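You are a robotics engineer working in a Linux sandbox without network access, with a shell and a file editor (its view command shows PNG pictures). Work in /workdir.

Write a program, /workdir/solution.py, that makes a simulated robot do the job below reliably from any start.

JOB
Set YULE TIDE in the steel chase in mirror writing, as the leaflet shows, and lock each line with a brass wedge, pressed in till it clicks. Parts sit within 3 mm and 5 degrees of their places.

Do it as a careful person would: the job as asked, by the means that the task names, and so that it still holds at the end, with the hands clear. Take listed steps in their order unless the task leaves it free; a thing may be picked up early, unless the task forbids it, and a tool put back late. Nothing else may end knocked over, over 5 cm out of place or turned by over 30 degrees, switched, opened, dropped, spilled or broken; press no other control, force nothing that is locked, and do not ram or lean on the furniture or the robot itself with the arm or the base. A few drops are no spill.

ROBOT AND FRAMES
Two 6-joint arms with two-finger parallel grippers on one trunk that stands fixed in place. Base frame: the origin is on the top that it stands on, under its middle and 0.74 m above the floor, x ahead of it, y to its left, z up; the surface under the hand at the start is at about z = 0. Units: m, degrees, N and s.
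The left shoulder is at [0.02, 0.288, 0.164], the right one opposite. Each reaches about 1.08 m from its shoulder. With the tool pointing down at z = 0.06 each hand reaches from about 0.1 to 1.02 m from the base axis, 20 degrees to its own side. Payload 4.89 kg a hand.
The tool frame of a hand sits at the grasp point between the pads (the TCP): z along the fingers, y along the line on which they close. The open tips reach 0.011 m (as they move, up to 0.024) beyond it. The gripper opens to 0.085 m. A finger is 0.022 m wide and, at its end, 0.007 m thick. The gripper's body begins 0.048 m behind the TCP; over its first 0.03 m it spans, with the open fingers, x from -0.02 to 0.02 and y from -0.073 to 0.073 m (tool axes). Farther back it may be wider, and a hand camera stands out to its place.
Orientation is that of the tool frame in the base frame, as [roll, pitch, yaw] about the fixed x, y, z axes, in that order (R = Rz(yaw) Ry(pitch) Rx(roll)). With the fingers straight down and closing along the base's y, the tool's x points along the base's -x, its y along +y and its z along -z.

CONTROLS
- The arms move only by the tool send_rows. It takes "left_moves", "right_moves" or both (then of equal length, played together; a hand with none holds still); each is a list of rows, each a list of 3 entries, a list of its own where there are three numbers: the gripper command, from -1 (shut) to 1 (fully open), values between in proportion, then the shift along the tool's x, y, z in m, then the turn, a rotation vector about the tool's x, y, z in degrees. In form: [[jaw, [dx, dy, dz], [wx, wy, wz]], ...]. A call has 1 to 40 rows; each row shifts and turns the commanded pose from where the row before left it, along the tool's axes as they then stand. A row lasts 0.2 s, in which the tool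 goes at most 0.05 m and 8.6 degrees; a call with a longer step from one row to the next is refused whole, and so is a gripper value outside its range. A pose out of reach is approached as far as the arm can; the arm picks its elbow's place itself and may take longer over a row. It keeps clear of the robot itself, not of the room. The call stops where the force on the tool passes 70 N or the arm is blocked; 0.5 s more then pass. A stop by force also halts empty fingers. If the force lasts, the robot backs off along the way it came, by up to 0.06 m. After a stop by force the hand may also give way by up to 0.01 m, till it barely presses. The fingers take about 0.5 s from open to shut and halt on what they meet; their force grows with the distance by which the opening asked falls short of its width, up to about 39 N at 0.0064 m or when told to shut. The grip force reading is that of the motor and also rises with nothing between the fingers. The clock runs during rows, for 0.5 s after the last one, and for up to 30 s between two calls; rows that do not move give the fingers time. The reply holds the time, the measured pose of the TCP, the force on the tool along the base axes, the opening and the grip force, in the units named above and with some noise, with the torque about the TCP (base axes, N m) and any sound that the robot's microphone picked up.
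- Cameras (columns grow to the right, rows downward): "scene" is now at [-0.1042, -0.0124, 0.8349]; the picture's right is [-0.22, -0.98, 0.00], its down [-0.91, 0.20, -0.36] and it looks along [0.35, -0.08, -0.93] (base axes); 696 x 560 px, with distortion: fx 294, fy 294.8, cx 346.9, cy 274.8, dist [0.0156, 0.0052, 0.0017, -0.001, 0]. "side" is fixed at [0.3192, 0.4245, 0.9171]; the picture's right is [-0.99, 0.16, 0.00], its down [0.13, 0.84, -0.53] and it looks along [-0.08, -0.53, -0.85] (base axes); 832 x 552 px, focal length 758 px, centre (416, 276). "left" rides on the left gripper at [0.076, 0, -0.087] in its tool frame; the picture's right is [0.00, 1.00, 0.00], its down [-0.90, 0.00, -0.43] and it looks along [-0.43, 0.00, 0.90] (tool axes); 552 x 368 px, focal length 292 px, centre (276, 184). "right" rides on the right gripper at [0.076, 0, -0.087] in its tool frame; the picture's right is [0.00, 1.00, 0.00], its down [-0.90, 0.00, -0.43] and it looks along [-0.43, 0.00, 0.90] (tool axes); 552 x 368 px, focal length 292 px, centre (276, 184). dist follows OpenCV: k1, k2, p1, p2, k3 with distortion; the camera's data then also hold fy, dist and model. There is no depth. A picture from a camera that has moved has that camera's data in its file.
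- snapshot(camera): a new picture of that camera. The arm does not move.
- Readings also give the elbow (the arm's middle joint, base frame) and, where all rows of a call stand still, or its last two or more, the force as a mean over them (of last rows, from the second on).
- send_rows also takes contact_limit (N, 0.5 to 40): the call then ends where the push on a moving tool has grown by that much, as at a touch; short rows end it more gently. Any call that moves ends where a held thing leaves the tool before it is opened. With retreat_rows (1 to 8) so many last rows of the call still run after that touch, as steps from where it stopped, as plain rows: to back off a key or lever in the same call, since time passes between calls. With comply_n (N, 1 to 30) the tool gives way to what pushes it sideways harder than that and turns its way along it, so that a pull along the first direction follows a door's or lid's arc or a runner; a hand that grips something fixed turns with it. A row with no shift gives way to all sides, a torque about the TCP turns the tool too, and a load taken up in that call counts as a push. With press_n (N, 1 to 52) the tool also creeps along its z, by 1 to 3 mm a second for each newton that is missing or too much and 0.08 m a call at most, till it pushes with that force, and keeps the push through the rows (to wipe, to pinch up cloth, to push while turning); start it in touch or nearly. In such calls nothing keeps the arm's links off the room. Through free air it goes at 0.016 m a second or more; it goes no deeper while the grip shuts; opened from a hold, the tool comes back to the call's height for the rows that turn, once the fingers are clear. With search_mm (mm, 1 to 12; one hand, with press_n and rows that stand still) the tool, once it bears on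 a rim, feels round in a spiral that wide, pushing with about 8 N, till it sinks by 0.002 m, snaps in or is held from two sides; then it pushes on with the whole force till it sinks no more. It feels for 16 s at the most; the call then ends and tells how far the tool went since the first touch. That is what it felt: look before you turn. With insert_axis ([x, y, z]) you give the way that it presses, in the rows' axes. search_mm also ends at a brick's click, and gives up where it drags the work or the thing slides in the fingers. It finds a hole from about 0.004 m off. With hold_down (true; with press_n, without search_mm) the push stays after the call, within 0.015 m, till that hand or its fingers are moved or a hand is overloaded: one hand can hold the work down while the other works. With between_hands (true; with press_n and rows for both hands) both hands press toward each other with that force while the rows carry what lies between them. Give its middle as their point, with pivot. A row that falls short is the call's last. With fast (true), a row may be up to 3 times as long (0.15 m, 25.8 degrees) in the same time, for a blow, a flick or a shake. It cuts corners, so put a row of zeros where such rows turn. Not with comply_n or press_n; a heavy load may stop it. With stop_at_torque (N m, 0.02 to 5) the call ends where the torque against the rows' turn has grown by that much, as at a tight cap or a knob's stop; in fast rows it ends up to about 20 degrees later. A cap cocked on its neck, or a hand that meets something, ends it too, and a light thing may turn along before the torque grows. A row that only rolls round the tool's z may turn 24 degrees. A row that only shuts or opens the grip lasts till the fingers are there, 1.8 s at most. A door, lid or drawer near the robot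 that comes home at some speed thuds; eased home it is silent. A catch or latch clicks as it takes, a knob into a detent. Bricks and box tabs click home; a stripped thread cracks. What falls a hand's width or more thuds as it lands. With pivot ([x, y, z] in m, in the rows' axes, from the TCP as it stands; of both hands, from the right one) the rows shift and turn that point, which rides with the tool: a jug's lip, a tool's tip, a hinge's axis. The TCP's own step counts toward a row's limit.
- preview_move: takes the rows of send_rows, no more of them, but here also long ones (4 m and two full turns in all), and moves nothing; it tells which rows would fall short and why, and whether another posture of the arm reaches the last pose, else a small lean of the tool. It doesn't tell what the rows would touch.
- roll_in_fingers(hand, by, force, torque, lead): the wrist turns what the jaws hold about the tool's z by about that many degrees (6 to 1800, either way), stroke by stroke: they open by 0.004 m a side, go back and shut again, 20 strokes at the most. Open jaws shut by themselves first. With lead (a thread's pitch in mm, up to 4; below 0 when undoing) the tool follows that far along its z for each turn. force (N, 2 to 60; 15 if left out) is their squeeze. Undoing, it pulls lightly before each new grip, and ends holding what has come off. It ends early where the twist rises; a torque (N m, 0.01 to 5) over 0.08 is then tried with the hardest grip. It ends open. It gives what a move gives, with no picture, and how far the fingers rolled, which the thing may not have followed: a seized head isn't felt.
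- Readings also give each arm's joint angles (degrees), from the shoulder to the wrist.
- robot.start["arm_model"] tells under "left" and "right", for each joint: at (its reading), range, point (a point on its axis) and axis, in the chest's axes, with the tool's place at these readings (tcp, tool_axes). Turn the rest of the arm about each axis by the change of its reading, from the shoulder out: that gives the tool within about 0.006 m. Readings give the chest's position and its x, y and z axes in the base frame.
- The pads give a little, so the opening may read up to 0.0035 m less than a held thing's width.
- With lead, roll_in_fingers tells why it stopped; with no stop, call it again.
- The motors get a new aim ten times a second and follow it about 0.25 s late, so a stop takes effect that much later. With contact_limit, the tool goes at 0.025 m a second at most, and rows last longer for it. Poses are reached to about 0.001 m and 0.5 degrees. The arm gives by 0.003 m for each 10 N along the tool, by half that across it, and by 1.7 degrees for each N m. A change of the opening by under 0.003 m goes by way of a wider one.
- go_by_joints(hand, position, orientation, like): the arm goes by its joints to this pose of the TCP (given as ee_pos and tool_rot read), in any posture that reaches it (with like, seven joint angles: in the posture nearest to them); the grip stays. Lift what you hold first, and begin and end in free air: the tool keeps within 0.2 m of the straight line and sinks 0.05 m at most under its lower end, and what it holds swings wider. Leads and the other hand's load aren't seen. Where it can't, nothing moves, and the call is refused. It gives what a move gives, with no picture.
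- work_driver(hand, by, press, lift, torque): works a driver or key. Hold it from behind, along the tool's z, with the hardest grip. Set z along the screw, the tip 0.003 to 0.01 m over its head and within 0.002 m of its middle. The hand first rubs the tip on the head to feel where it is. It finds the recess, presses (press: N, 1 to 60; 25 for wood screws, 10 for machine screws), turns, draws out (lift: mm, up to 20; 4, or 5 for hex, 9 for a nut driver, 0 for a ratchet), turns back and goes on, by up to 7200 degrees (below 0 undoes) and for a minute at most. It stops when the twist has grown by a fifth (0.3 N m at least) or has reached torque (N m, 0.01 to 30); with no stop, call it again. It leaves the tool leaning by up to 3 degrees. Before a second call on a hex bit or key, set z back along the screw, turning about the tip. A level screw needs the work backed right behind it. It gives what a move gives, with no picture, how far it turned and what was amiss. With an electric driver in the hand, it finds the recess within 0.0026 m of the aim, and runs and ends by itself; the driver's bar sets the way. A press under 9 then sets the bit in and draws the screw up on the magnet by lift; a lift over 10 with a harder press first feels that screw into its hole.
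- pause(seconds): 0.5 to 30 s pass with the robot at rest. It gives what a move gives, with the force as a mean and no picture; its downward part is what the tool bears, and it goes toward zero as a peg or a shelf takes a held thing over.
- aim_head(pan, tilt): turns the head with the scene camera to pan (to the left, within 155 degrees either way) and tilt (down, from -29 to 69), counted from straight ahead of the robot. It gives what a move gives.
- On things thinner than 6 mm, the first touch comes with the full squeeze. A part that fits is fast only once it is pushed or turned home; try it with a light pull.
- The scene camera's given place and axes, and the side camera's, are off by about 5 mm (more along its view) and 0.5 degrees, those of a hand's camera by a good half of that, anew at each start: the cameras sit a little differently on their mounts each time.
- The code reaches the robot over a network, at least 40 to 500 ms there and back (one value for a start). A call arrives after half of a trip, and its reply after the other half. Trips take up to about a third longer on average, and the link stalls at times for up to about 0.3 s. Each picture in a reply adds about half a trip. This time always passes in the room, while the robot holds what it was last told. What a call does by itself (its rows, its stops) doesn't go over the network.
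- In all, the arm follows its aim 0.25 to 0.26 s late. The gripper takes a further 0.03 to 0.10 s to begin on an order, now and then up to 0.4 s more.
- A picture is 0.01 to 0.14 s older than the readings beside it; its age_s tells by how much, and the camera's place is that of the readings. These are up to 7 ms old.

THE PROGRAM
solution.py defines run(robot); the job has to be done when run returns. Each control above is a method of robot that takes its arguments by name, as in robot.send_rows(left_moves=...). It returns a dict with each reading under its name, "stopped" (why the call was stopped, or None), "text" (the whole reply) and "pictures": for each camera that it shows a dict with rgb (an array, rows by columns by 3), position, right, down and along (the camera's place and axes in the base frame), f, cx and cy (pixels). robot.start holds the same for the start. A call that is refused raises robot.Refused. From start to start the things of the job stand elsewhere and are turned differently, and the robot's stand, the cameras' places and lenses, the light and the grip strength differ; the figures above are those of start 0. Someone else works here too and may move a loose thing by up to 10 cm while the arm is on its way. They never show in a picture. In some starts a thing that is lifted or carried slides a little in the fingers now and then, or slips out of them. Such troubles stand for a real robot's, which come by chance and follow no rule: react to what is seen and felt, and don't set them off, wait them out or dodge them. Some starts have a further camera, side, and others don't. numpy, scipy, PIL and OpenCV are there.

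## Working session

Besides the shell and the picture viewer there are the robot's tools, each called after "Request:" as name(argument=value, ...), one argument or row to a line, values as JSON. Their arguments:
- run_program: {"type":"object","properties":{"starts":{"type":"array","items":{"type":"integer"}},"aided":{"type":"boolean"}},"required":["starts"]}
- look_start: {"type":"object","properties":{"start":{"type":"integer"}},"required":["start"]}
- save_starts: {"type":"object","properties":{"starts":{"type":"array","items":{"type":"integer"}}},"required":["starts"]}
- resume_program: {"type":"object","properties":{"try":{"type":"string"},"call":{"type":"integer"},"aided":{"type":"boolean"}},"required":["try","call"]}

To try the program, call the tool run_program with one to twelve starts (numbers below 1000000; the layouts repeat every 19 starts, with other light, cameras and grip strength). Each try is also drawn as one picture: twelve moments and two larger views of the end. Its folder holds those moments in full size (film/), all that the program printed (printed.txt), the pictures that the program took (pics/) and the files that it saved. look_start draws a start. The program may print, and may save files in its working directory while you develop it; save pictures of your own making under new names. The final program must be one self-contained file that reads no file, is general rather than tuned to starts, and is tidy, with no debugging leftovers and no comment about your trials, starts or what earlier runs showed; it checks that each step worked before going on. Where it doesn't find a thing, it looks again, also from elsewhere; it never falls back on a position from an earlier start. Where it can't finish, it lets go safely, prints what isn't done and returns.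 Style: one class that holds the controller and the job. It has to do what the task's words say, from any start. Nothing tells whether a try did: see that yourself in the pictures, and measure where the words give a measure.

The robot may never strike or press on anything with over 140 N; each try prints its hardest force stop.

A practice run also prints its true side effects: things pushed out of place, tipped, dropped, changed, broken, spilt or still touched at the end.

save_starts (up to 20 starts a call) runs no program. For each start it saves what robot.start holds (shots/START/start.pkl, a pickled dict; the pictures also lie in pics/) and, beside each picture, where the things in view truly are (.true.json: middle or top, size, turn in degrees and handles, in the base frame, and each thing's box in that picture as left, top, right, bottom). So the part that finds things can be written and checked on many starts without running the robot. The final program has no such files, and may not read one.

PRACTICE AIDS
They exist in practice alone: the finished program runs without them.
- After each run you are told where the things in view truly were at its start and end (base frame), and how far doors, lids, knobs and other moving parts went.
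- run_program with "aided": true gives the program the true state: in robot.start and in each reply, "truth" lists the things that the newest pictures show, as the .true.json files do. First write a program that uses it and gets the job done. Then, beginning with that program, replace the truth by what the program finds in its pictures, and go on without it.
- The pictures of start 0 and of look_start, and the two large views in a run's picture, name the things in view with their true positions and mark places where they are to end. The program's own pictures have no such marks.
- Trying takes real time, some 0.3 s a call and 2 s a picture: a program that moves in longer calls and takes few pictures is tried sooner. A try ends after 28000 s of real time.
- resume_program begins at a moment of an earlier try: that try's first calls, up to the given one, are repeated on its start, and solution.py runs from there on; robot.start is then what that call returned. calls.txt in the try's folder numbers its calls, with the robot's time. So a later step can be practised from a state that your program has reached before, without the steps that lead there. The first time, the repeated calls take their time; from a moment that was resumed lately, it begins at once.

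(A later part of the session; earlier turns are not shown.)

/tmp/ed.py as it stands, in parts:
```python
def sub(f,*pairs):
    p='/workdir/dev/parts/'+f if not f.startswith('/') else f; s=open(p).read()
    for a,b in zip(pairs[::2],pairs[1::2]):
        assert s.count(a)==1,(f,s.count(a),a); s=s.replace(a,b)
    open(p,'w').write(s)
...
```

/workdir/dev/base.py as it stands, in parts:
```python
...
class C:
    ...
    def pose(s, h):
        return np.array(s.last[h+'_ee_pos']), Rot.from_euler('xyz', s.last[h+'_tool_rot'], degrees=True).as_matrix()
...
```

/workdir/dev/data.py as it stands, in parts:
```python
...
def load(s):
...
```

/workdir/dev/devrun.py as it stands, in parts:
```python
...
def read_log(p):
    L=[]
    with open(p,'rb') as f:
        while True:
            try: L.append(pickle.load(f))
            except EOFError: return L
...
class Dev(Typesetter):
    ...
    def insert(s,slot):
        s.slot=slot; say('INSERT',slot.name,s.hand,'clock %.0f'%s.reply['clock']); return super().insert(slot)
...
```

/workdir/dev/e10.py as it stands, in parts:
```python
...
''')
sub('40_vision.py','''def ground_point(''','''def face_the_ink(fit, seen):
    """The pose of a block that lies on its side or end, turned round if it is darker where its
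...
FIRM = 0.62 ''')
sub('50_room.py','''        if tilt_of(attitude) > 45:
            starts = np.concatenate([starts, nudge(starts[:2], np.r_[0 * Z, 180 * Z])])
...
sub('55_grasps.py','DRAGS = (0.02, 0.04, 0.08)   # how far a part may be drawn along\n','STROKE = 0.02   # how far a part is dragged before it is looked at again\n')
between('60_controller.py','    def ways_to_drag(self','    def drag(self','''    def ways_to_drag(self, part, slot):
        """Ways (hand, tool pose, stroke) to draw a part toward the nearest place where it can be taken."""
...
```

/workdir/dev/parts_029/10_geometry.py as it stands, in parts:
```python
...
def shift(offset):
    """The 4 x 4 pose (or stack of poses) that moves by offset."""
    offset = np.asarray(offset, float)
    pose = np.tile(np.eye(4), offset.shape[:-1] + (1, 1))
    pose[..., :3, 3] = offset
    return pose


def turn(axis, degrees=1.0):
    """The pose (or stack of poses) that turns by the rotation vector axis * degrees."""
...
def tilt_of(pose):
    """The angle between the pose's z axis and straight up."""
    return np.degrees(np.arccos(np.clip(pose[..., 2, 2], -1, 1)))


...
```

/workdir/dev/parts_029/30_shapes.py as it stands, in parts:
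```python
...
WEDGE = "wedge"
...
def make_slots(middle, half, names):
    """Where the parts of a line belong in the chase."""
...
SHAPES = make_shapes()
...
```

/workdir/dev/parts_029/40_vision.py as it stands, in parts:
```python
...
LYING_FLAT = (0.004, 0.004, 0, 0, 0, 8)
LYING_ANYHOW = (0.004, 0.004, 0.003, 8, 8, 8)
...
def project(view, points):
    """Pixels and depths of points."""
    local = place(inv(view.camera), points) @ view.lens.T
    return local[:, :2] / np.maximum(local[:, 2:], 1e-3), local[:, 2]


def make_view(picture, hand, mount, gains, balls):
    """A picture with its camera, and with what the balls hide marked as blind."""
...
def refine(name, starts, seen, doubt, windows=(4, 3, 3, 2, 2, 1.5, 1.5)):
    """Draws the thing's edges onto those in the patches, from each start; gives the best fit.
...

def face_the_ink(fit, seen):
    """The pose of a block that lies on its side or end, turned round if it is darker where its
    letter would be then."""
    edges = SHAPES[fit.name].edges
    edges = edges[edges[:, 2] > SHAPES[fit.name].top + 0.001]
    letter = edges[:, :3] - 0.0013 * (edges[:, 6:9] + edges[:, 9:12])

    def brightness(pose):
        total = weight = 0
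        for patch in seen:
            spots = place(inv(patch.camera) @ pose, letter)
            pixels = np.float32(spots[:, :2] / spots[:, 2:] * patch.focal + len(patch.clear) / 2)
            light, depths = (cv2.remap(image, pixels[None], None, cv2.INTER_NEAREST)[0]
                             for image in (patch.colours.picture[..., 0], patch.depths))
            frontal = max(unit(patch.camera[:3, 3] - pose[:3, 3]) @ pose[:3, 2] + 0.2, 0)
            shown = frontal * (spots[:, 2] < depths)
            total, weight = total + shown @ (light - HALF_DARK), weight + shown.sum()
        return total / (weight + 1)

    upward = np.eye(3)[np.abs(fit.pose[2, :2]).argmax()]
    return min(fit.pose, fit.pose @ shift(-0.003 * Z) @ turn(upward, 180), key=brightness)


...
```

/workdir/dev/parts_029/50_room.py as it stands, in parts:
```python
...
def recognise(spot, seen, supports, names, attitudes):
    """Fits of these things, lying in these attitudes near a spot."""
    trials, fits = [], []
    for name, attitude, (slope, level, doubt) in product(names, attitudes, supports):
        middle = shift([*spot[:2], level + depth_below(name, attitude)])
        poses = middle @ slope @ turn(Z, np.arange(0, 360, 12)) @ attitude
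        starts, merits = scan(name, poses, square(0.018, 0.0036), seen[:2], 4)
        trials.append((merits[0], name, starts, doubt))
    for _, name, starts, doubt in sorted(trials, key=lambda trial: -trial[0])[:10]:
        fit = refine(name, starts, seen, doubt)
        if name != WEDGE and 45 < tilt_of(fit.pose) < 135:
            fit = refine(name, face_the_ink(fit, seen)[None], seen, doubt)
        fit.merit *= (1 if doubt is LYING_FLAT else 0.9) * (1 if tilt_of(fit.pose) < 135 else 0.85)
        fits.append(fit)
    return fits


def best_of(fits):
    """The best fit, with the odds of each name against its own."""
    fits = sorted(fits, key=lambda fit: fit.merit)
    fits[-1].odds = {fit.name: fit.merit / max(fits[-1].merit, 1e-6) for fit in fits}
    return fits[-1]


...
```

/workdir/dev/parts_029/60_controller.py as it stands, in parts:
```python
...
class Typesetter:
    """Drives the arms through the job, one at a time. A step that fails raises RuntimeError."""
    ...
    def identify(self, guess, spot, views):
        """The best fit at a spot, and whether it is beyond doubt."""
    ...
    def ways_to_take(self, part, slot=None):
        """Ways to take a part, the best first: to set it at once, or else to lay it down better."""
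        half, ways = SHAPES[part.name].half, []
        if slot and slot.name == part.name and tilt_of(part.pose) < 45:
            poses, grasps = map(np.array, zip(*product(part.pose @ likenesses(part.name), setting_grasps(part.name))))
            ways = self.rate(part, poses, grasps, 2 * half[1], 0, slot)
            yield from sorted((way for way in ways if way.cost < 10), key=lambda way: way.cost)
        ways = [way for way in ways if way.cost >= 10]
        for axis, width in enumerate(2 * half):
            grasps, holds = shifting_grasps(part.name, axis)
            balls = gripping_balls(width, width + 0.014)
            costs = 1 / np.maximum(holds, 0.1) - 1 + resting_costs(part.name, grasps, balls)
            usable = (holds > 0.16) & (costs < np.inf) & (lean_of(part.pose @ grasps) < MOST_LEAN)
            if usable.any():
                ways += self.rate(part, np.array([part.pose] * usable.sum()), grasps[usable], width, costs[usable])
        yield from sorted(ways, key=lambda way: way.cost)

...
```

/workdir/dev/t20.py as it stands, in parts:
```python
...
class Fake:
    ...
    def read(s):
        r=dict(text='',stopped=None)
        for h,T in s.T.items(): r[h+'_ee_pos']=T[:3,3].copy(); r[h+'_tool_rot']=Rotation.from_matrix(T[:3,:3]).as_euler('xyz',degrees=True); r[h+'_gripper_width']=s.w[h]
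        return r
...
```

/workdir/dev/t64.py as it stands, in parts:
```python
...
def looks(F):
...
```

```bash
cd /workdir; cat dev/devrun.py; grep -n "SURVEY" runs/030_start215/trace.txt | cut -c1-400
```

```text
"""dev only: runs sol.py with a log of calls and a trace of what it decides"""
import sys,pickle,time,traceback,os,zlib
os.environ.setdefault('OMP_NUM_THREADS','1'); os.environ.setdefault('OPENBLAS_NUM_THREADS','1')
sys.path.insert(0,'/workdir/dev')
import sol
from sol import *
cv2.setNumThreads(1)
np.set_printoptions(suppress=True,precision=4,linewidth=170)
class Logged:
    def __init__(s,robot):
        s._r=robot; s.start=robot.start; s.Refused=robot.Refused; s.n=0; s.truth=None; s.f=open('calls.pkl','wb'); s.put('start',{},{k:v for k,v in robot.start.items() if k!='pictures'})
    def put(s,*a): pickle.dump(a,s.f); s.f.flush()
    def __getattr__(s,n):
        f=getattr(s._r,n)
        def g(**kw):
            r=f(**kw); s.n+=1; s.put(n,kw,r)
            if n=='snapshot' and r.get('truth'): s.truth=r['truth']
            if n=='preview_move' and 'every row' not in r['text']: say('preview:',r['text'][:150])
            if n=='send_rows':
                if r['stopped'] and 'contact_limit' not in kw: say('stopped:',str(r['stopped'])[:110])
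                for l in r['text'].split('\n'):
                    if 'heard' in l or 'leant' in l: say('text:',l[:150])
            return r
        return g
def read_log(p):
    L=[]
    with open(p,'rb') as f:
        while True:
            try: L.append(pickle.load(f))
            except EOFError: return L
class Replay:
    Refused=KeyError
    def __init__(s,p,stop=None): s.L=read_log(p); s.start=s.L[0][2]; s.n=0; s.truth=None; s.stop=stop
    def __getattr__(s,n):
        def g(**kw):
            s.n+=1
            if s.n>=len(s.L) or s.n==s.stop: raise EOFError('end of log')
            m,k,r=s.L[s.n]
            if m!=n: raise EOFError(f'diverged at {s.n}: {m} vs {n}')
            if n=='snapshot' and r.get('truth'): s.truth=r['truth']
            return r
        return g
ROBOT=None; OUT=None
def say(*a): print('[%d]'%ROBOT.n,*a,file=OUT,flush=True)
def name_of(t):
    n=t['name']; return 'wedge' if 'wedge' in n else n.split()[1].upper() if 'block' in n else 'chase' if 'chase' in n else None
def versus(name,pose):
    T=[t for t in ROBOT.truth or [] if name_of(t) not in(None,'chase')]
    if not T: return ''
    t=min(T,key=lambda t:norm(t['centre']-pose[:3,3])); dy=(np.degrees(np.arctan2(pose[1,0],pose[0,0]))-t['yaw']+90)%180-90
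    return '| true %s t%d err %s dyaw %.1f'%(name_of(t),t['tilt'],((pose[:3,3]-t['centre'])*1e3).round(1),dy)
_refine=sol.refine
def traced(name,starts,seen,doubt,*a):
    fit=_refine(name,starts,seen,doubt,*a); who=sys._getframe(1).f_code.co_name
    if who in('pick_up','follow_held','follow_chase','is_seated','confirm'):
        d=inv(starts[0])@fit.pose
        if who!='is_seated' or fit.quality<0.62 or norm(d[:3,3])>0.0017 or norm(rotation_of(d))>2:
            say('   ',who,name,'q%.2f'%fit.quality,'d',(d[:3,3]*1e3).round(1),rotation_of(d).round(1),versus(name,fit.pose) if who=='follow_held' else '')
    return fit
sol.refine=traced
class Dev(Typesetter):
    only_survey=False
    def survey(s):
        t=time.process_time(); super().survey()
        say('SURVEY',s.surveys,'cpu %.0f'%(time.process_time()-t),'chase',s.chase[:2,3],'%.2f'%rotation_of(s.chase)[2],' '.join('%s(%.0f,%.0f t%.0f q%.2f)'%(p.name,*p.pose[:2,3]*1e3,tilt_of(p.pose),p.quality) for p in s.loose))
        if OUT.name=='trace.txt': pickle.dump((s.room,s.loose,s.chase,s.mounts),open('room%d.pkl'%s.surveys,'wb'))
        if s.only_survey: raise EOFError('survey only')
    def look(s,target,eye,*a):
        v=super().look(target,eye,*a)
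        if v is None or norm(v.camera[:3,3]-eye)>0.07: say('    look from',np.round(eye,2),'->',v and v.camera[:3,3].round(2))
        return v
    def identify(s,guess,spot,views):
        p,sure=super().identify(guess,spot,views)
        say('  identify',len(views),p.name,'t%.0f q%.2f'%(tilt_of(p.pose),p.quality),'sure' if sure else 'unsure',p.pose[:3,3].round(3),{k:round(float(v),2) for k,v in p.odds.items() if v>0.8 and k!=p.name},versus(p.name,p.pose))
        return p,sure
    def ways_to_take(s,part,slot=None):
        top=sys._getframe(1).f_code.co_name=='pick_up'
        for way in super().ways_to_take(part,slot):
            G=inv(way.pose)@way.tool
            if top: say('  way %s %s c%.1f %s lean%.0f ax%d sp%.0f'%(part.name,way.hand+'^'*way.raised,way.cost,'SET' if way.slot else 'shift',lean_of(way.tool),np.abs(G[:3,1]).argmax(),(way.opening-way.width)*1e3))
            yield way
    def send(s,poses,**kw):
        ok=super().send(poses,**kw)
        if s.slot is not None and s.held and ('press_n' in kw or kw.get('contact_limit') and (not ok or s.tool()[2,3]<0.055)) or 'press_n' in kw and s.slot is not None:
            o=(inv(s.chase@s.slot.pose)@s.tool()@(s.held.pose if s.held else np.eye(4)))
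            say('    ','search' if 'search_mm' in kw else 'press' if 'press_n' in kw else 'feel',ok,(o[:3,3]*1e3).round(1),rotation_of(o).round(1) if s.held else '',s.reply[s.hand+'_wrist_force'],str(s.reply['stopped'] or '')[:90] if 'press_n' in kw else '')
        return ok
    def picture(s):
        v=super().picture()
        if s.held and ROBOT.truth:
            P=s.tool()@s.held.pose; T=[t for t in ROBOT.truth if name_of(t) not in(None,'chase')]
            t=min(T,key=lambda t:norm(t['centre']-P[:3,3])); d=(t['centre']-P[:3,3])@s.tool()[:3,:3]*1e3
            if norm(d)>1.8 or abs(t['tilt']-tilt_of(P))>2.5: say('    SLID',name_of(t),d.round(1),'tilt',t['tilt'],'vs %.0f'%tilt_of(P),'yaw',t['yaw'])
        return v
    slot=None
    def insert(s,slot):
        s.slot=slot; say('INSERT',slot.name,s.hand,'clock %.0f'%s.reply['clock']); return super().insert(slot)
    def step(s):
        s.slot=None
        try: super().step()
        except RuntimeError as e: say('SETBACK',e); raise
    def put_down(s):
        super().put_down(); p=s.loose[0]; say('LAID',p.name,p.pose[:3,3].round(3),'t%.0f lean%.0f'%(tilt_of(p.pose),lean_of(s.tool())))
def run(robot,only_survey=False):
    global ROBOT,OUT
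    ROBOT=Logged(robot); OUT=open('trace.txt','w'); t=Dev(ROBOT); t.only_survey=only_survey; t0=time.time()
    try: t.run()
    except EOFError: pass
    except Exception: print(traceback.format_exc()[-1200:])
    print('calls',ROBOT.n,'clock',t.reply['clock'],'real %.0f cpu %.0f'%(time.time()-t0,time.process_time()))
def replay(folder,stop=None,cls=Dev,quiet=False):
    global ROBOT,OUT
    ROBOT=Replay(folder+'/calls.pkl',stop); OUT=open('/dev/null','w') if quiet else sys.stdout; t=cls(ROBOT)
    try: t.run()
    except EOFError as e: print(e)
    return t
def resume(robot,filled,setbacks=2,upto=10):
    global ROBOT,OUT
    sol.MOST_SETBACKS=setbacks
    ROBOT=Logged(robot); OUT=open('trace.txt','w'); t=Dev(ROBOT); t0=time.time()
    for s in t.slots[:filled]: s.filled=True
    step=t.step
    def limited():
        if sum(s.filled for s in t.slots)>=upto: raise EOFError('far enough')
        step()
    t.step=limited
    try: t.run()
    except EOFError: pass
    except Exception: print(traceback.format_exc()[-1200:])
    pickle.dump({k:v for k,v in t.__dict__.items() if k not in('robot','reply','step')}|{'reply':{k:v for k,v in t.reply.items() if k!='pictures'}},open('state.pkl','wb'))
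    print('calls',ROBOT.n,'clock',t.reply['clock'],'real %.0f cpu %.0f'%(time.time()-t0,time.process_time()))
3:[147] SURVEY 1 cpu 17 chase [0.3204 0.0558] -90.14 V(450,-174 t0 q0.86) D(456,214 t0 q0.79) E(463,270 t0 q0.77) F(370,-94 t0 q0.82) P(281,206 t0 q0.78) E(488,59 t0 q0.74) Y(504,332 t0 q0.78) U(127,-80 t0 q0.67) L(183,133 t0 q0.75) I(216,33 t0 q0.76) T(126,-152 t0 q0.65) wedge(427,65 t2 q0.82) wedge(335,-170 t0 q0.74)
42:[469] SURVEY 2 cpu 15 chase [0.3198 0.0558] -90.14 V(450,-174 t0 q0.87) D(456,214 t0 q0.77) P(281,206 t0 q0.80) E(488,59 t0 q0.76) E(463,270 t0 q0.76) F(370,-94 t0 q0.80) T(126,-152 t0 q0.70) L(183,133 t0 q0.71) U(449,-59 t90 q0.84) wedge(335,-170 t0 q0.79) I(217,33 t0 q0.66) wedge(427,66 t0 q0.63)
90:[805] SURVEY 3 cpu 15 chase [0.3195 0.0558] -90.14 D(456,214 t0 q0.79) V(450,-174 t0 q0.86) F(370,-94 t0 q0.82) E(463,270 t0 q0.80) T(126,-152 t0 q0.73) P(281,206 t0 q0.73) E(382,206 t180 q0.88) I(217,33 t0 q0.64) wedge(335,-169 t0 q0.60) wedge(427,65 t0 q0.53)
262:[1832] SURVEY 4 cpu 10 chase [0.3201 0.0558] -90.14 V(450,-174 t0 q0.87) P(264,229 t0 q0.78) F(370,-94 t0 q0.76) wedge(296,206 t90 q0.56)
```

```bash
cd /workdir; export OMP_NUM_THREADS=1 OPENBLAS_NUM_THREADS=1; cat > dev/t67.py <<'E'
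import sys; sys.path.insert(0,'/workdir/dev')
from devrun import *
L=read_log('runs/030_start216/calls.pkl')
ims=[]
for n in (290,294,300,304,308,640,644,650,654,658):
    for k in range(n,n-4,-1):
        if L[k][0]=='snapshot':
            p=list(L[k][2]['pictures'].values())[0]
            v=make_view(p,'left',np.eye(4),np.ones(3),np.zeros((1,4)))
            px=project(v,np.array([[0.287,-0.021,0.037]]))[0][0]
            im=cv2.getRectSubPix(p['rgb'],(150,150),tuple(map(float,px)))
            ims.append(cv2.resize(im,None,fx=2.4,fy=2.4,interpolation=cv2.INTER_CUBIC)); print(k); break
cv2.imwrite('tmp/y216.png',np.vstack([np.hstack(ims[:5]),np.hstack(ims[5:10])])[...,::-1])
E
python dev/t67.py; sed -n 225,265p runs/030_start215/trace.txt | cut -c1-200
```

```text
290
294
300
304
308
640
644
650
654
658
[1539]     confirm E q1.00 d [-1.1  0.  -0. ] [-0.   0.  -0.4] 
[1552] LAID E [0.396 0.21  0.022] t90 lean50
[1561]   identify 2 E t90 q1.01 sure [0.396 0.21  0.022] {} | true E t90 err [ 0.4  0.6 -0.5] dyaw -19.1
[1565]   identify 3 E t90 q1.05 sure [0.396 0.21  0.022] {} | true E t90 err [ 0.5  0.6 -0.5] dyaw -19.3
[1569]   identify 4 E t90 q1.07 sure [0.396 0.21  0.022] {} | true E t90 err [ 0.4  0.7 -0.5] dyaw -19.3
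[1573]   identify 5 E t90 q0.99 sure [0.396 0.21  0.022] {} | true E t90 err [ 0.4  0.7 -0.5] dyaw -19.3
[1573]   way E left c11.3 shift lean30 ax1 sp14
[1578]     confirm E q0.76 d [ 0.   0.1 -0.3] [0.6 0.  0. ] 
[1589] LAID E [0.342 0.264 0.02 ] t0 lean60
[1598]   identify 2 E t0 q0.84 sure [0.343 0.266 0.02 ] {} | true E t0 err [ 1.1  1.  -0.5] dyaw -0.6
[1598]   way E left c0.2 SET lean0 ax1 sp14
[1603]     confirm E q0.87 d [ 0.2 -0.1  0. ] [0.  0.  0.1] 
[1613] DROPPED E a
[1618]   lies at [-2.  0.  7.] tilt 95 yaw -180.0
[1618] SETBACK let fall on purpose
[1626]   identify 2 E t87 q0.70 sure [0.285 0.092 0.033] {} | true E t95 err [-0.7  3.2  1.7] dyaw 1.8
[1630]   identify 3 E t85 q0.82 sure [0.286 0.092 0.031] {} | true E t95 err [-0.3  3.1 -0.3] dyaw -1.6
[1634]   identify 4 E t85 q0.85 sure [0.285 0.092 0.031] {} | true E t95 err [-0.6  3.1 -0.2] dyaw -1.3
[1638]   identify 5 E t95 q0.82 sure [0.287 0.089 0.031] {} | true E t95 err [ 0.6  0.2 -0.3] dyaw 0.2
[1638]   way E left c15.8 shift lean46 ax1 sp8
[1643]     confirm E q0.78 d [ 0.  -0.1  0.2] [0.5 0.1 0. ] 
[1658] LAID E [0.468 0.138 0.02 ] t0 lean50
[1667]   identify 2 E t0 q0.93 sure [0.471 0.139 0.02 ] {} | true E t0 err [ 1.1  0.7 -0.5] dyaw 0.2
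[1667]   way E left c0.5 SET lean0 ax1 sp14
[1672]     confirm E q0.83 d [-0.5  0.6  0. ] [ 0.   0.  -0.2] 
[1677] INSERT E left clock 2548
[1681]     follow_chase chase q0.86 d [1.8 1.1 0. ] [ 0.   0.  -0.2] 
[1687]      feel False [-7.6  0.1  8.9] [-0.   0.1  0.1] [-0.1, 0.4, -0.5] 
[1688]      press True [-7.5  0.2  4.2] [-0.   0.1  0.1] [-0.4, 0.0, -0.1] 
[1690]      feel False [-6.6 -0.2 -0.1] [0.1 0.1 0.1] [0.4, -0.1, -0.3] 
[1692]      feel False [3.  0.2 2.1] [-0.   0.2  0.2] [0.1, 1.8, -0.4] 
[1699]     follow_chase chase q1.07 d [0.4 0.8 0. ] [ 0.   0.  -0.1] 
[1708]   identify 2 wedge t0 q0.95 sure [0.428 0.065 0.018] {} | true wedge t0 err [ 1.3  1.1 -0.5] dyaw -0.4
[1708]   way wedge left c2.8 SET lean0 ax1 sp8
[1713]     confirm wedge q0.46 d [-1.7  0.5  0. ] [0.  0.  0.5] 
[1725] DROPPED wedge R
[1730] SETBACK let fall on purpose
[1832] SURVEY 4 cpu 10 chase [0.3201 0.0558] -90.14 V(450,-174 t0 q0.87) P(264,229 t0 q0.78) F(370,-94 t0 q0.76) wedge(296,206 t90 q0.56)
[1842]   identify 2 wedge t90 q0.74 sure [0.296 0.206 0.017] {} | true wedge t90 err [1.  0.7 0. ] dyaw -0.8
[1846]   identify 3 wedge t90 q0.79 sure [0.296 0.206 0.017] {} | true wedge t90 err [1.2 0.6 0. ] dyaw -1.0
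[1850]   identify 4 wedge t90 q0.73 sure [0.296 0.206 0.017] {} | true wedge t90 err [1.  0.5 0. ] dyaw -1.1
```

View /workdir/tmp/y216.png

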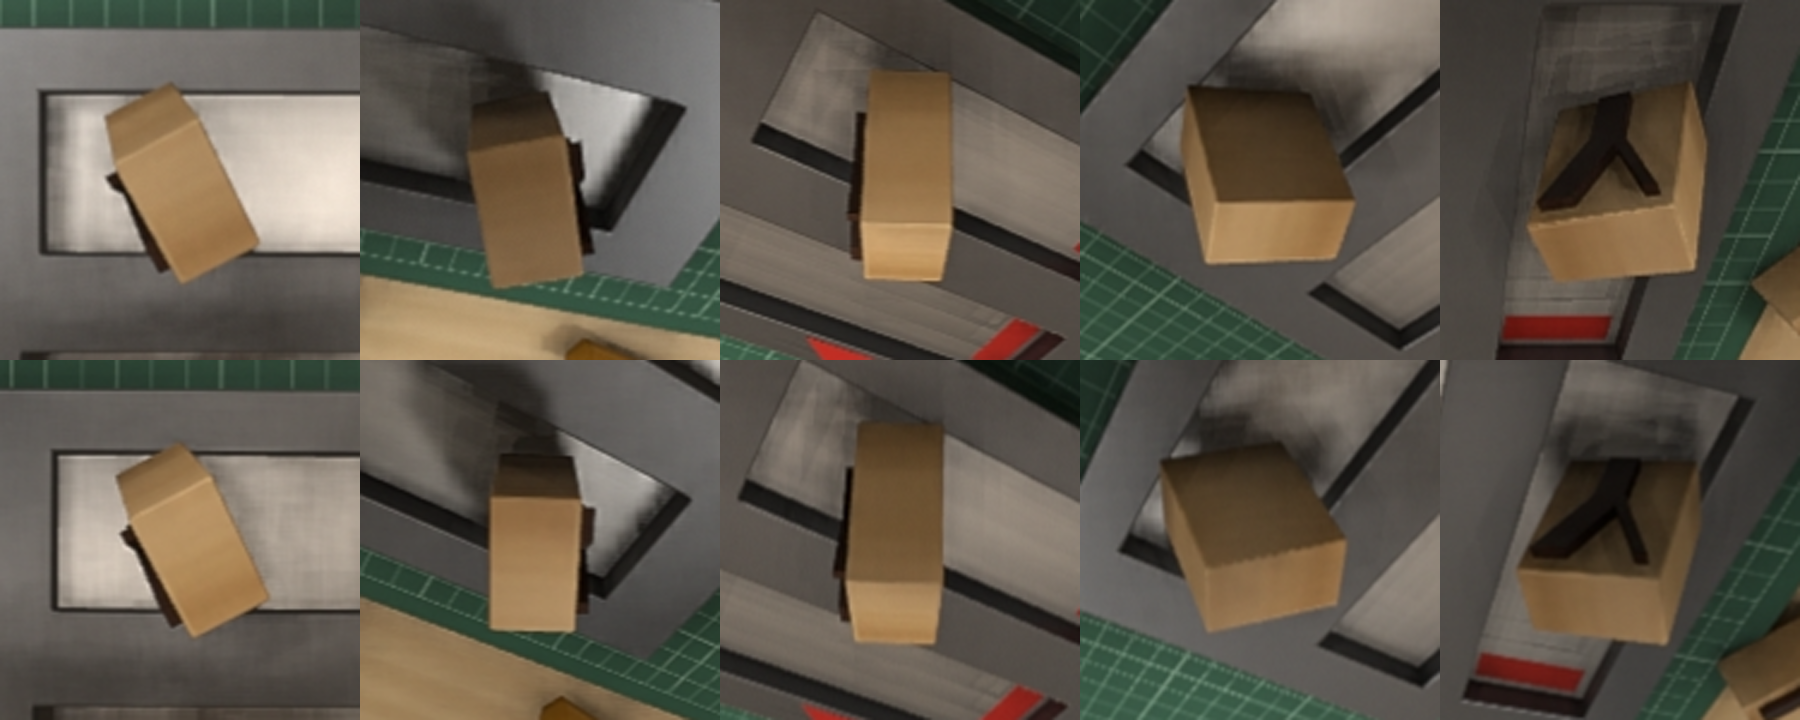

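```bash
cd /workdir; for f in t63 t64 t65 t66; do echo "== $f"; cat dev/$f.py; done; cat dev/ed.py dev/build.sh; ls -la tmp/*.pkl; nproc; ls runs/*/calls.pkl | wc -l; du -sh runs
```

```text
== t63
import devrun
from devrun import *
import re
rows=[]
for F in sys.argv[1:]:
    L=read_log(F+'/calls.pkl'); chase=pickle.load(open(F+'/room1.pkl','rb'))[2]; txt=open(F+'/trace.txt').read()
    met=list(map(int,re.findall(r'\[(\d+)\] SETBACK the fingers met',txt)))
    got=[n-1 for n,(m,k,r) in enumerate(L) if m=='send_rows' and len(mv:=k.get('left_moves') or k['right_moves'])==1 and mv[0][0]==-1 and 'contact_limit' in L[n-1][1] and 'contact_limit' not in k and (L[n-1][1].get('left_moves') or L[n-1][1]['right_moves'])[0][0]>-1]
    for n in met+got:
        m,k,r=L[n]; h='left' if 'left_moves' in k else 'right'
        T=shift(r[h+'_ee_pos']); T[:3,:3]=Rotation.from_euler('xyz',r[h+'_tool_rot'],degrees=True).as_matrix(); w=r[h+'_gripper_width']
        if norm(T[:2,3]-chase[:2,3])>0.07: continue
        tT=[t for e in L[:n] if e[0]=='snapshot' for t in e[2].get('truth',[]) if name_of(t)=='T'][-1]
        tip=T@shift(tip_reach(w)*Z); edge=np.array(tT['centre'])*[1,1,0]+grid(np.linspace(-0.021,0.021,43),[0.015],[0.032]); e=place(inv(tip),edge); e=e[np.abs(e[:,0])<0.0075]
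        y=(np.abs(e[:,1])-w/2)*1e3; z=-e[:,2]*1e3
        low=place(tip,grid([-0.011,0.011],[-w/2-0.0075,w/2+0.0075],[0]))[:,2].min()
        rows.append((y.mean(),'%s %4d %s low %.1f  T edge: out %.1f..%.1f up %.1f..%.1f'%(F[-3:],n,'MET' if n in met else 'stp' if r['stopped'] else 'ok ',low*1e3,y[0],y[-1],z[0],z[-1])))
for _,s in sorted(rows): print(s)
== t64
# collects the close looks at fallen parts, with what came of them
import devrun,re,glob
from devrun import *
def tool(r,h):
    T=shift(r[h+'_ee_pos']); T[:3,:3]=Rotation.from_euler('xyz',r[h+'_tool_rot'],degrees=True).as_matrix(); return T
def looks(F):
    L=read_log(F+'/calls.pkl'); room,loose,chase,mounts=pickle.load(open(F+'/room1.pkl','rb')); G={}; S=[]
    for n,(m,k,r) in enumerate(L):
        if m=='snapshot':
            h=k['camera']; S.append(n)
            if G.get(h) is None: G[h]=white_balance(r['pictures'][h]['rgb'])
    lines=open(F+'/trace.txt').read().split('\n')
    for i,l in enumerate(lines):
        m=re.match(r'\[(\d+)\]\s+identify (\d) (\w+) t(\d+) q\S+ \w+ \[([^\]]*)\].*true (\w+) t(\d+) err \[([^\]]*)\]',l)
        nxt=[q for q in lines[i+1:] if 'look from' not in q]
        if m and 45<int(m[7])<135 and not re.search(r'identify [345]',nxt[0]):
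            n,c=int(m[1]),int(m[2]); V=[]
            for j in [j for j in S if j<=n][-c:]:
                h=L[j][1]['camera']; r=L[j-1][2]
                V.append(make_view(L[j][2]['pictures'][h],h,mounts[h],G[h],robot_balls({q:tool(r,q) for q in SIDE},{q:float(np.clip(r[q+'_gripper_width'],0,OPEN)) for q in SIDE},h)))
            p=np.array(m[5].split(),float); t=min([t for t in L[n][2]['truth'] if name_of(t)==m[6]],key=lambda t:norm(t['centre']-p))
            yield SimpleNamespace(tag=F.split('/')[-1]+':%d'%n,views=V,spot=p,name=m[6],true=t,room=room,chase=chase,err=m[8])
if __name__=='__main__':
    C=[c for F in sorted(glob.glob('../runs/0[12]*/calls.pkl')) if os.path.exists(F[:-10]+'/room1.pkl') and len(pickle.load(open(F[:-10]+'/room1.pkl','rb')))==4 for c in looks(F[:-10])]
    for c in C: c.mat=c.room.mat; del c.room
    pickle.dump(C,open('../tmp/fallen.pkl','wb')); print(len(C),[(c.tag[1:3]+c.tag[9:],c.name) for c in C if c.name!='I'])
    rows=[]
    for c in C:
        if c.tag in('028_start214:584','028_start214:662','028_start214:738','028_start214:855','028_start214:970','028_start218:366','028_start212:586'):
            ims=[]
            for v in c.views:
                p=patches([v],c.spot,0.035,pitch=0.00033)[0]; ims.append(cv2.warpPerspective(v.rgb,p.warp,p.clear.shape,flags=cv2.INTER_CUBIC))
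            ims+=[0*ims[0]]*(5-len(ims)); row=np.hstack(ims); cv2.putText(row,c.tag[9:],(3,14),0,0.5,(255,255,0),1); rows.append(row)
    cv2.imwrite('../tmp/m.png',np.vstack(rows)[...,::-1]); print(C[-1].true)
== t65
import sys,pickle,importlib,numpy as np,time
S=importlib.import_module(sys.argv[1]); np.set_printoptions(suppress=True,precision=2,linewidth=170)
S.cv2.setNumThreads(1); C=pickle.load(open('../tmp/fallen.pkl','rb')); out=[]; t0=time.time()
for c in C:
    t=S.Typesetter.__new__(S.Typesetter); t.chase=c.chase; t.room=S.SimpleNamespace(mat=c.mat); t.loose=[]; t.slots=[s for l in S.LINES for s in S.make_slots(*l)][5:]; t.slots[0].filled=True
    p,sure=t.identify(None,c.spot,c.views); e=(p.pose[:3,3]-c.true['centre'])@p.pose[:3,2]*1e3
    out.append('%s%s%.1f/%.2f'%('' if p.name==c.name and 45<S.tilt_of(p.pose)<135 else p.name+'!','' if sure else '?',e,p.quality))
print(*out,'%.0f s'%(time.time()-t0))
== t66
import sys,importlib
sys.modules['sol']=importlib.import_module(sys.argv[1])
from t29 import *
out={}
for p in sorted(glob.glob('../runs/02[1-3]_*/room1.pkl')):
    f,t=setup(p)
    for slot in t.slots:
        c=[q for q in t.loose if q.name==slot.name]
        if c:
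            w=next(t.ways_to_take(c[0],slot),None); out[p[8:20],slot.name,tuple(c[0].pose[:2,3].round(3).tolist())]=(round(float(w.cost),1),round(w.opening-w.width,3)) if w else (999,0); t.forget(c[0])
        slot.filled=True
pickle.dump(out,open(f'../tmp/ways_{sys.argv[1]}.pkl','wb'))
def sub(f,*pairs):
    p='/workdir/dev/parts/'+f if not f.startswith('/') else f; s=open(p).read()
    for a,b in zip(pairs[::2],pairs[1::2]):
        assert s.count(a)==1,(f,s.count(a),a); s=s.replace(a,b)
    open(p,'w').write(s)
def between(f,a,b,new):
    p='/workdir/dev/parts/'+f if not f.startswith('/') else f; s=open(p).read()
    assert s.count(a)==1,(f,s.count(a),a); i=s.index(a); j=s.index(b,i) if b else len(s); open(p,'w').write(s[:i]+new+s[j:])
#!/bin/bash
cd /workdir/dev; cat parts/[0-9]*.py > sol.py; python -m py_compile sol.py && wc -l sol.py
-rw-r--r-- 1 agent agent         5 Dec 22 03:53 tmp/bad18.pkl
-rw-r--r-- 1 agent agent         5 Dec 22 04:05 tmp/bad23.pkl
-rw-r--r-- 1 agent agent         5 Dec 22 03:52 tmp/bad26.pkl
-rw-r--r-- 1 agent agent         5 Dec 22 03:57 tmp/bad28.pkl
-rw-r--r-- 1 agent agent         5 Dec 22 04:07 tmp/bad29.pkl
-rw-r--r-- 1 agent agent         5 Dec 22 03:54 tmp/bad31.pkl
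-rw-r--r-- 1 agent agent         5 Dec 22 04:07 tmp/bad33.pkl
-rw-r--r-- 1 agent agent         5 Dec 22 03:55 tmp/bad34.pkl
-rw-r--r-- 1 agent agent         5 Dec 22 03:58 tmp/bad36.pkl
-rw-r--r-- 1 agent agent         5 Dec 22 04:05 tmp/bad37.pkl
-rw-r--r-- 1 agent agent         5 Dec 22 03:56 tmp/bad39.pkl
-rw-r--r-- 1 agent agent         5 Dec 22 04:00 tmp/bad4.pkl
-rw-r--r-- 1 agent agent     10957 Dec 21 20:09 tmp/cal.pkl
-rw-r--r-- 1 agent agent 222772980 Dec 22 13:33 tmp/fallen.pkl
-rw-r--r-- 1 agent agent  13577181 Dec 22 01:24 tmp/lim.pkl
-rw-r--r-- 1 agent agent  10656585 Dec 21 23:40 tmp/map0.pkl
-rw-r--r-- 1 agent agent  10656354 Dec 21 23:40 tmp/map11.pkl
-rw-r--r-- 1 agent agent  10656088 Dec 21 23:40 tmp/map13.pkl
-rw-r--r-- 1 agent agent  10655941 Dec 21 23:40 tmp/map16.pkl
-rw-r--r-- 1 agent agent  10656064 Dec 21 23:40 tmp/map18.pkl
-rw-r--r-- 1 agent agent  10656241 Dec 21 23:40 tmp/map2.pkl
-rw-r--r-- 1 agent agent  10655959 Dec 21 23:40 tmp/map3.pkl
-rw-r--r-- 1 agent agent  10655938 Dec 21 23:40 tmp/map4.pkl
-rw-r--r-- 1 agent agent  10656106 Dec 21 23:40 tmp/map5.pkl
-rw-r--r-- 1 agent agent  10656178 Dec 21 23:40 tmp/map6.pkl
-rw-r--r-- 1 agent agent  10656546 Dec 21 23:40 tmp/map7.pkl
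-rw-r--r-- 1 agent agent  10656148 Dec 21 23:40 tmp/map8.pkl
-rw-r--r-- 1 agent agent      1304 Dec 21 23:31 tmp/noway0.pkl
-rw-r--r-- 1 agent agent         5 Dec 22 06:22 tmp/noway127.pkl
-rw-r--r-- 1 agent agent       872 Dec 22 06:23 tmp/noway134.pkl
-rw-r--r-- 1 agent agent         5 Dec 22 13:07 tmp/noway137.pkl
-rw-r--r-- 1 agent agent         5 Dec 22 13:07 tmp/noway142.pkl
-rw-r--r-- 1 agent agent         5 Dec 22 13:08 tmp/noway143.pkl
-rw-r--r-- 1 agent agent         5 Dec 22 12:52 tmp/noway145.pkl
-rw-r--r-- 1 agent agent         5 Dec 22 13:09 tmp/noway150.pkl
-rw-r--r-- 1 agent agent         5 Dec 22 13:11 tmp/noway151.pkl
-rw-r--r-- 1 agent agent         5 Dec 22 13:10 tmp/noway153.pkl
-rw-r--r-- 1 agent agent       642 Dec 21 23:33 tmp/noway16.pkl
-rw-r--r-- 1 agent agent      1530 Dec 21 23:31 tmp/noway4.pkl
-rw-r--r-- 1 agent agent         5 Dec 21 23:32 tmp/noway5.pkl
-rw-r--r-- 1 agent agent       415 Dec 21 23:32 tmp/noway7.pkl
-rw-r--r-- 1 agent agent         5 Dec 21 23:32 tmp/noway8.pkl
-rw-r--r-- 1 agent agent    317862 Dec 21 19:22 tmp/pvS.pkl
-rw-r--r-- 1 agent agent  11987346 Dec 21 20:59 tmp/room0.pkl
-rw-r--r-- 1 agent agent  11987868 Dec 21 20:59 tmp/room1.pkl
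-rw-r--r-- 1 agent agent  11987760 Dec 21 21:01 tmp/room10.pkl
-rw-r--r-- 1 agent agent  11987199 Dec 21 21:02 tmp/room11.pkl
-rw-r--r-- 1 agent agent  11987190 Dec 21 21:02 tmp/room12.pkl
-rw-r--r-- 1 agent agent  11987400 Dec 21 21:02 tmp/room13.pkl
-rw-r--r-- 1 agent agent  11987307 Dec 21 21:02 tmp/room14.pkl
-rw-r--r-- 1 agent agent  11987295 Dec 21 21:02 tmp/room15.pkl
-rw-r--r-- 1 agent agent  11987172 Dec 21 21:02 tmp/room16.pkl
-rw-r--r-- 1 agent agent  11987366 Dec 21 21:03 tmp/room17.pkl
-rw-r--r-- 1 agent agent  11987430 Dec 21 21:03 tmp/room18.pkl
-rw-r--r-- 1 agent agent  11987379 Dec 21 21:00 tmp/room2.pkl
-rw-r--r-- 1 agent agent   2729892 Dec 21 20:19 tmp/room20.pkl
-rw-r--r-- 1 agent agent   2710269 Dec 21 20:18 tmp/room25.pkl
-rw-r--r-- 1 agent agent   2722089 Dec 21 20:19 tmp/room27.pkl
-rw-r--r-- 1 agent agent  11987157 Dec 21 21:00 tmp/room3.pkl
-rw-r--r-- 1 agent agent  11987067 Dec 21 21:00 tmp/room4.pkl
-rw-r--r-- 1 agent agent  11987201 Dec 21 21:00 tmp/room5.pkl
-rw-r--r-- 1 agent agent  11987270 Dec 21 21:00 tmp/room6.pkl
-rw-r--r-- 1 agent agent  11987997 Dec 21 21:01 tmp/room7.pkl
-rw-r--r-- 1 agent agent  11987280 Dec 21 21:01 tmp/room8.pkl
-rw-r--r-- 1 agent agent  11987079 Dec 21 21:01 tmp/room9.pkl
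-rw-r--r-- 1 agent agent  10661238 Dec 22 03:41 tmp/state_018_start37_584.pkl
-rw-r--r-- 1 agent agent     24962 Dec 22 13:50 tmp/ways_sol.pkl
-rw-r--r-- 1 agent agent     24962 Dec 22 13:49 tmp/ways_sol_023.pkl
2
28
7.1G	runs
```

```bash
cd /workdir/dev; export OMP_NUM_THREADS=1 OPENBLAS_NUM_THREADS=1; cat > t68.py <<'E'
from t64 import *
C=[]
for F in sorted(glob.glob('../runs/030*')):
    txt=open(F+'/trace.txt').read(); ins=[(int(a),b) for a,b in re.findall(r'\[(\d+)\] (?:INSERT|DROPPED) (\w+)',txt)]
    for c in looks(F):
        n=int(c.tag.split(':')[1]); seq=[b for a,b in ins if a<n]; seq=[b for i,b in enumerate(seq) if not i or seq[i-1]!=b]
        c.filled=len(seq)-(seq[-1]==c.name) if seq else 0; c.mat=c.room.mat; del c.room; C.append(c)
pickle.dump(C,open('../tmp/fallen30.pkl','wb')); print(len(C),[(c.tag[9:],c.name,c.filled,len(c.views)) for c in C]); print(C[0].true)
E
python t68.py; cat > t69.py <<'E'
import sys,pickle,importlib,numpy as np,time
S=importlib.import_module(sys.argv[1]); np.set_printoptions(suppress=True,precision=2,linewidth=170)
S.cv2.setNumThreads(1); C=pickle.load(open('../tmp/fallen30.pkl','rb')); t0=time.time()
for c in C:
    if c.name=='wedge': continue
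    t=S.Typesetter.__new__(S.Typesetter); t.chase=c.chase; t.room=S.SimpleNamespace(mat=c.mat); t.loose=[]; t.slots=[s for l in S.LINES for s in S.make_slots(*l)]
    for s in t.slots[:c.filled]: s.filled=True
    out=[]
    for k in sorted({min(4,len(c.views)),len(c.views)}):
        p,sure=t.identify(None,c.spot,c.views[:k]); d=(p.pose[:3,3]-c.true['centre'])*1e3
        out.append('%d:%s%s e%.1f |%.1f| q%.2f'%(k,'' if p.name==c.name and 45<S.tilt_of(p.pose)<135 else p.name+'!','' if sure else '?',d@p.pose[:3,2],np.linalg.norm(d),p.quality))
    print(c.tag[9:],c.name,*out,flush=True)
print('%.0f s'%(time.time()-t0))
E
python t69.py sol_029 | tee ../tmp/f30_029.txt
```

```text
64 [('215:229', 'Y', 0, 5), ('215:489', 'U', 1, 5), ('215:606', 'L', 2, 5), ('215:942', 'wedge', 4, 5), ('215:1048', 'wedge', 4, 5), ('215:1180', 'T', 5, 5), ('215:1339', 'I', 6, 5), ('215:1452', 'D', 7, 5), ('215:1573', 'E', 8, 5), ('215:1638', 'E', 8, 5), ('215:1854', 'wedge', 9, 5), ('216:182', 'Y', 0, 3), ('216:308', 'Y', 0, 5), ('216:432', 'Y', 0, 5), ('216:658', 'Y', 0, 5), ('216:955', 'L', 2, 5), ('216:1171', 'E', 3, 5), ('216:1413', 'wedge', 4, 5), ('216:1448', 'wedge', 4, 4), ('216:1517', 'wedge', 4, 5), ('216:1564', 'wedge', 4, 5), ('216:1928', 'T', 5, 5), ('216:2291', 'I', 6, 5), ('216:2446', 'E', 8, 5), ('216:2489', 'E', 8, 5), ('216:2681', 'E', 8, 5), ('216:2860', 'E', 8, 5), ('216:3044', 'wedge', 9, 5), ('220:185', 'Y', 0, 5), ('220:312', 'Y', 0, 5), ('220:744', 'E', 3, 5), ('220:783', 'E', 3, 5), ('220:916', 'wedge', 4, 5), ('220:949', 'wedge', 4, 4), ('220:1020', 'wedge', 4, 5), ('220:1055', 'wedge', 4, 4), ('220:1248', 'I', 6, 5), ('220:1365', 'D', 7, 5), ('220:1661', 'wedge', 9, 5), ('220:1806', 'wedge', 9, 5), ('220:1838', 'wedge', 9, 4), ('220:1874', 'wedge', 9, 5), ('220:2013',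 'wedge', 9, 5), ('222:229', 'Y', 0, 5), ('222:341', 'U', 1, 5), ('222:663', 'E', 3, 5), ('222:749', 'wedge', 4, 5), ('222:951', 'wedge', 4, 5), ('222:1039', 'wedge', 4, 5), ('222:1074', 'wedge', 4, 4), ('222:1238', 'T', 5, 5), ('222:1319', 'wedge', 6, 4), ('222:1590', 'I', 6, 5), ('222:1626', 'I', 6, 5), ('222:2022', 'wedge', 9, 5), ('222:2197', 'wedge', 9, 3), ('222:2259', 'wedge', 9, 3), ('222:2324', 'wedge', 9, 4), ('222:2398', 'wedge', 9, 4), ('222:2470', 'wedge', 9, 4), ('222:2552', 'wedge', 9, 5), ('222:2585', 'wedge', 9, 4), ('222:2721', 'wedge', 9, 4), ('222:2764', 'wedge', 9, 5)]
{'name': 'letter y block', 'centre': [0.355, -0.056, 0.025], 'size': [0.032, 0.042, 0.023], 'yaw': 175.0, 'tilt': 90, 'foot_top_z': [0.009, 0.041]}
215:229 Y 4: e0.4 |0.5| q0.77 5: e0.6 |0.7| q0.77
215:489 U 4: e-0.9 |1.1| q1.04 5: e-0.9 |1.0| q0.95
215:606 L 4:? e-0.1 |1.1| q0.84 5: e-0.0 |1.1| q0.86
215:1180 T 4: e1.2 |1.3| q0.85 5: e1.2 |1.2| q0.87
215:1339 I 4: e0.7 |0.7| q0.85 5: e0.7 |0.7| q0.90
215:1452 D 4: e-0.6 |0.9| q0.85 5: e-0.7 |1.0| q0.85
215:1573 E 4: e0.7 |1.0| q1.07 5: e0.7 |0.9| q1.00
215:1638 E 4: e3.0 |3.1| q0.85 5: e0.1 |0.7| q0.81
216:182 Y 3:L!? e-38.1 |44.0| q0.48
216:308 Y 4:T!? e-1.3 |1.8| q0.56 5:T!? e-1.3 |1.7| q0.43
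216:432 Y 4:T!? e-1.4 |2.0| q0.55 5:T!? e-1.4 |2.0| q0.42
216:658 Y 4:E!? e-1.4 |2.0| q0.52 5: e-1.4 |1.5| q0.88
216:955 L 4: e0.8 |1.0| q0.70 5: e0.5 |0.6| q0.70
216:1171 E 4: e-0.9 |1.6| q0.85 5: e-0.9 |1.4| q0.89
216:1928 T 4: e0.4 |0.9| q0.73 5: e0.5 |1.0| q0.78
216:2291 I 4: e0.1 |1.1| q0.83 5: e0.4 |1.4| q0.77
216:2446 E 4: e-0.3 |0.8| q0.87 5: e-0.5 |0.9| q0.79
216:2489 E 4: e0.1 |0.9| q0.96 5: e0.1 |0.9| q0.88
216:2681 E 4: e0.6 |1.3| q1.04 5: e0.7 |1.1| q0.94
216:2860 E 4: e-0.7 |0.9| q0.85 5: e-0.7 |0.9| q0.90
220:185 Y 4:U!? e0.1 |1.1| q0.92 5:? e0.1 |1.2| q0.77
220:312 Y 4:T!? e0.3 |0.6| q0.93 5:? e0.7 |1.4| q0.90
220:744 E 4: e1.4 |2.1| q0.71 5: e1.6 |2.6| q0.72
220:783 E 4: e-1.1 |1.3| q0.73 5: e-1.3 |1.4| q0.79
220:1248 I 4: e0.1 |1.0| q0.74 5: e0.0 |1.0| q0.71
220:1365 D 4: e-0.6 |0.8| q0.66 5: e-0.7 |0.8| q0.65
222:229 Y 4: e0.6 |1.9| q0.74 5: e0.7 |2.0| q0.72
222:341 U 4: e0.9 |2.7| q0.74 5:? e0.8 |2.7| q0.75
222:663 E 4:T!? e0.9 |2.3| q0.77 5: e0.8 |1.4| q0.67
222:1238 T 4: e0.6 |1.8| q0.78 5: e0.7 |1.8| q0.82
222:1590 I 4: e-0.2 |1.8| q0.79 5: e0.0 |2.0| q0.76
222:1626 I 4: e-0.0 |0.7| q0.91 5: e0.2 |0.8| q0.77
87 s
```

```bash
cd /workdir/dev; export OMP_NUM_THREADS=1 OPENBLAS_NUM_THREADS=1; python - <<'E'
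from ed import *
sub('50_room.py',
'''        if name != WEDGE and 45 < tilt_of(fit.pose) < 135:
            fit = refine(name, face_the_ink(fit, seen)[None], seen, doubt)
        fit.merit *= (1 if doubt is LYING_FLAT else 0.9) * (1 if tilt_of(fit.pose) < 135 else 0.85)
        fits.append(fit)
    return fits
''',
'''        if is_on_edge(fit):
            fit = refine(name, face_the_ink(fit, seen)[None], seen, doubt)
        fit.merit *= (1 if doubt is LYING_FLAT else 0.9) * (1 if tilt_of(fit.pose) < 135 else 0.85)
        fits.append(fit)
    if fits and is_on_edge(best := best_of(fits)):   # another way round may fit much better
        ways_round = best.pose @ shift(-0.0015 * Z) @ turn([0 * X, X, Y, Z], 180) @ shift(0.0015 * Z)
        for fit in [refine(name, ways_round, seen, LYING_ANYHOW) for name in names if name != WEDGE]:
            fit.merit *= 0.7
            fits.append(fit)
    return fits
''')
sub('40_vision.py',
'''def face_the_ink(fit, seen):
    """The pose of a block that lies on its side or end, turned round if it is darker where its
    letter would be then."""
''',
'''def is_on_edge(fit):
    """Whether it is a block that lies on its side or end."""
    return fit.name != WEDGE and 45 < tilt_of(fit.pose) < 135


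def face_the_ink(fit, seen):
    """The pose of a block on its edge, turned round if it is darker where its letter would be then."""
''')
sub('60_controller.py',
'''        """Ways to take a part, the best first: to set it at once, or else to lay it down better."""
        half, ways = SHAPES[part.name].half, []
        if slot and slot.name == part.name and tilt_of(part.pose) < 45:
''',
'''        """Ways to take a part, the best first: to set it at once, or else to lay it down better.
        A wedge has to lie flat to show for sure which way up it is."""
        half, ways = SHAPES[part.name].half, []
        if slot and slot.name == part.name and tilt_of(part.pose) < (6 if part.name == WEDGE else 45):
''')
E
./build.sh; (python t69.py sol > ../tmp/f30_new.txt &  python t65.py sol > ../tmp/f55_new.txt; wait); diff ../tmp/f30_029.txt ../tmp/f30_new.txt; cat ../tmp/f55_new.txt; python t65.py sol_029; grep -h "identify.* wedge t" ../runs/0[12]*/trace.txt | grep -v "true wedge t[6-9][0-9]\|true wedge t1[0-9][0-9]" | sed -E 's/.*identify [0-9] wedge (t[0-9]+).*true (\w+ t[0-9]+).*/\1 \2/' | sort | uniq -c
```

```text
1578 sol.py
33c33
< 87 s
---
> 95 s
-0.2/0.81 1.1/0.87 1.1/0.83 0.6/0.80 0.4/0.83 0.6/0.78 1.4/0.74 0.4/0.89 0.5/0.81 0.5/0.82 -0.1/0.85 0.4/0.92 0.9/0.93 -0.4/0.73 0.1/0.90 0.5/0.80 1.0/0.77 0.7/0.81 0.7/0.79 0.7/0.77 0.8/0.80 0.7/0.80 0.8/0.76 0.1/0.89 0.1/0.93 -0.2/0.93 -0.4/0.93 -0.1/0.94 -0.0/0.92 0.3/0.94 -0.8/0.68 -0.8/0.80 -0.8/0.73 -0.6/0.81 -1.7/0.84 0.3/0.94 0.3/0.78 0.5/0.76 0.9/0.89 -0.4/0.71 -0.3/0.70 -0.5/0.72 -0.9/0.79 -0.0/0.82 -0.6/0.70 -0.5/0.71 1.0/0.88 0.7/0.79 0.4/0.79 0.4/0.77 0.1/0.80 0.2/0.77 0.2/0.77 0.3/0.77 0.1/0.76 100 s
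-0.2/0.81 1.1/0.87 1.1/0.83 0.6/0.80 0.4/0.83 0.6/0.78 1.4/0.74 0.4/0.89 0.5/0.81 0.5/0.82 -0.1/0.85 0.4/0.92 0.9/0.93 -0.4/0.73 0.1/0.90 0.5/0.80 1.0/0.77 0.7/0.81 0.7/0.79 0.7/0.77 0.8/0.80 0.7/0.80 0.8/0.76 0.1/0.89 0.1/0.93 -0.2/0.93 -0.4/0.93 -0.1/0.94 -0.0/0.92 0.3/0.94 -0.8/0.68 -0.8/0.80 -0.8/0.73 -0.6/0.81 -1.7/0.84 0.3/0.94 0.3/0.78 0.5/0.76 0.9/0.89 -0.4/0.71 -0.3/0.70 -0.5/0.72 -0.9/0.79 -0.0/0.82 -0.6/0.70 -0.5/0.71 1.0/0.88 0.7/0.79 0.4/0.79 0.4/0.77 0.1/0.80 0.2/0.77 0.2/0.77 0.3/0.77 0.1/0.76 100 s
      1 [153]   identify 4 I t90 q0.25 unsure [ 0.229 -0.166  0.007] {} | true wedge t0 err [-39.8 104.9 -12. ] dyaw 37.1
      1 [545]   identify 2 D t90 q0.12 unsure [0.419 0.127 0.026] {} | true wedge t0 err [65.  15.5  4. ] dyaw 0.4
      1 [624]   identify 2 I t0 q0.21 unsure [ 0.239 -0.25   0.02 ] {} | true wedge t0 err [-97.2 -58.4   1.5] dyaw 58.0
    189 t0 wedge t0
      1 t10 wedge t0
      4 t11 wedge t0
      2 t13 wedge t0
      6 t13 wedge t16
      4 t14 wedge t16
      1 t164 P t0
      3 t19 wedge t24
      2 t2 wedge t0
      8 t20 wedge t24
      1 t23 wedge t24
      1 t24 wedge t24
      4 t24 wedge t25
      3 t25 wedge t25
      1 t26 wedge t25
      3 t3 wedge t0
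      6 t4 wedge t0
      7 t5 wedge t0
      9 t6 wedge t0
      7 t7 wedge t0
      1 t8 wedge t0
```

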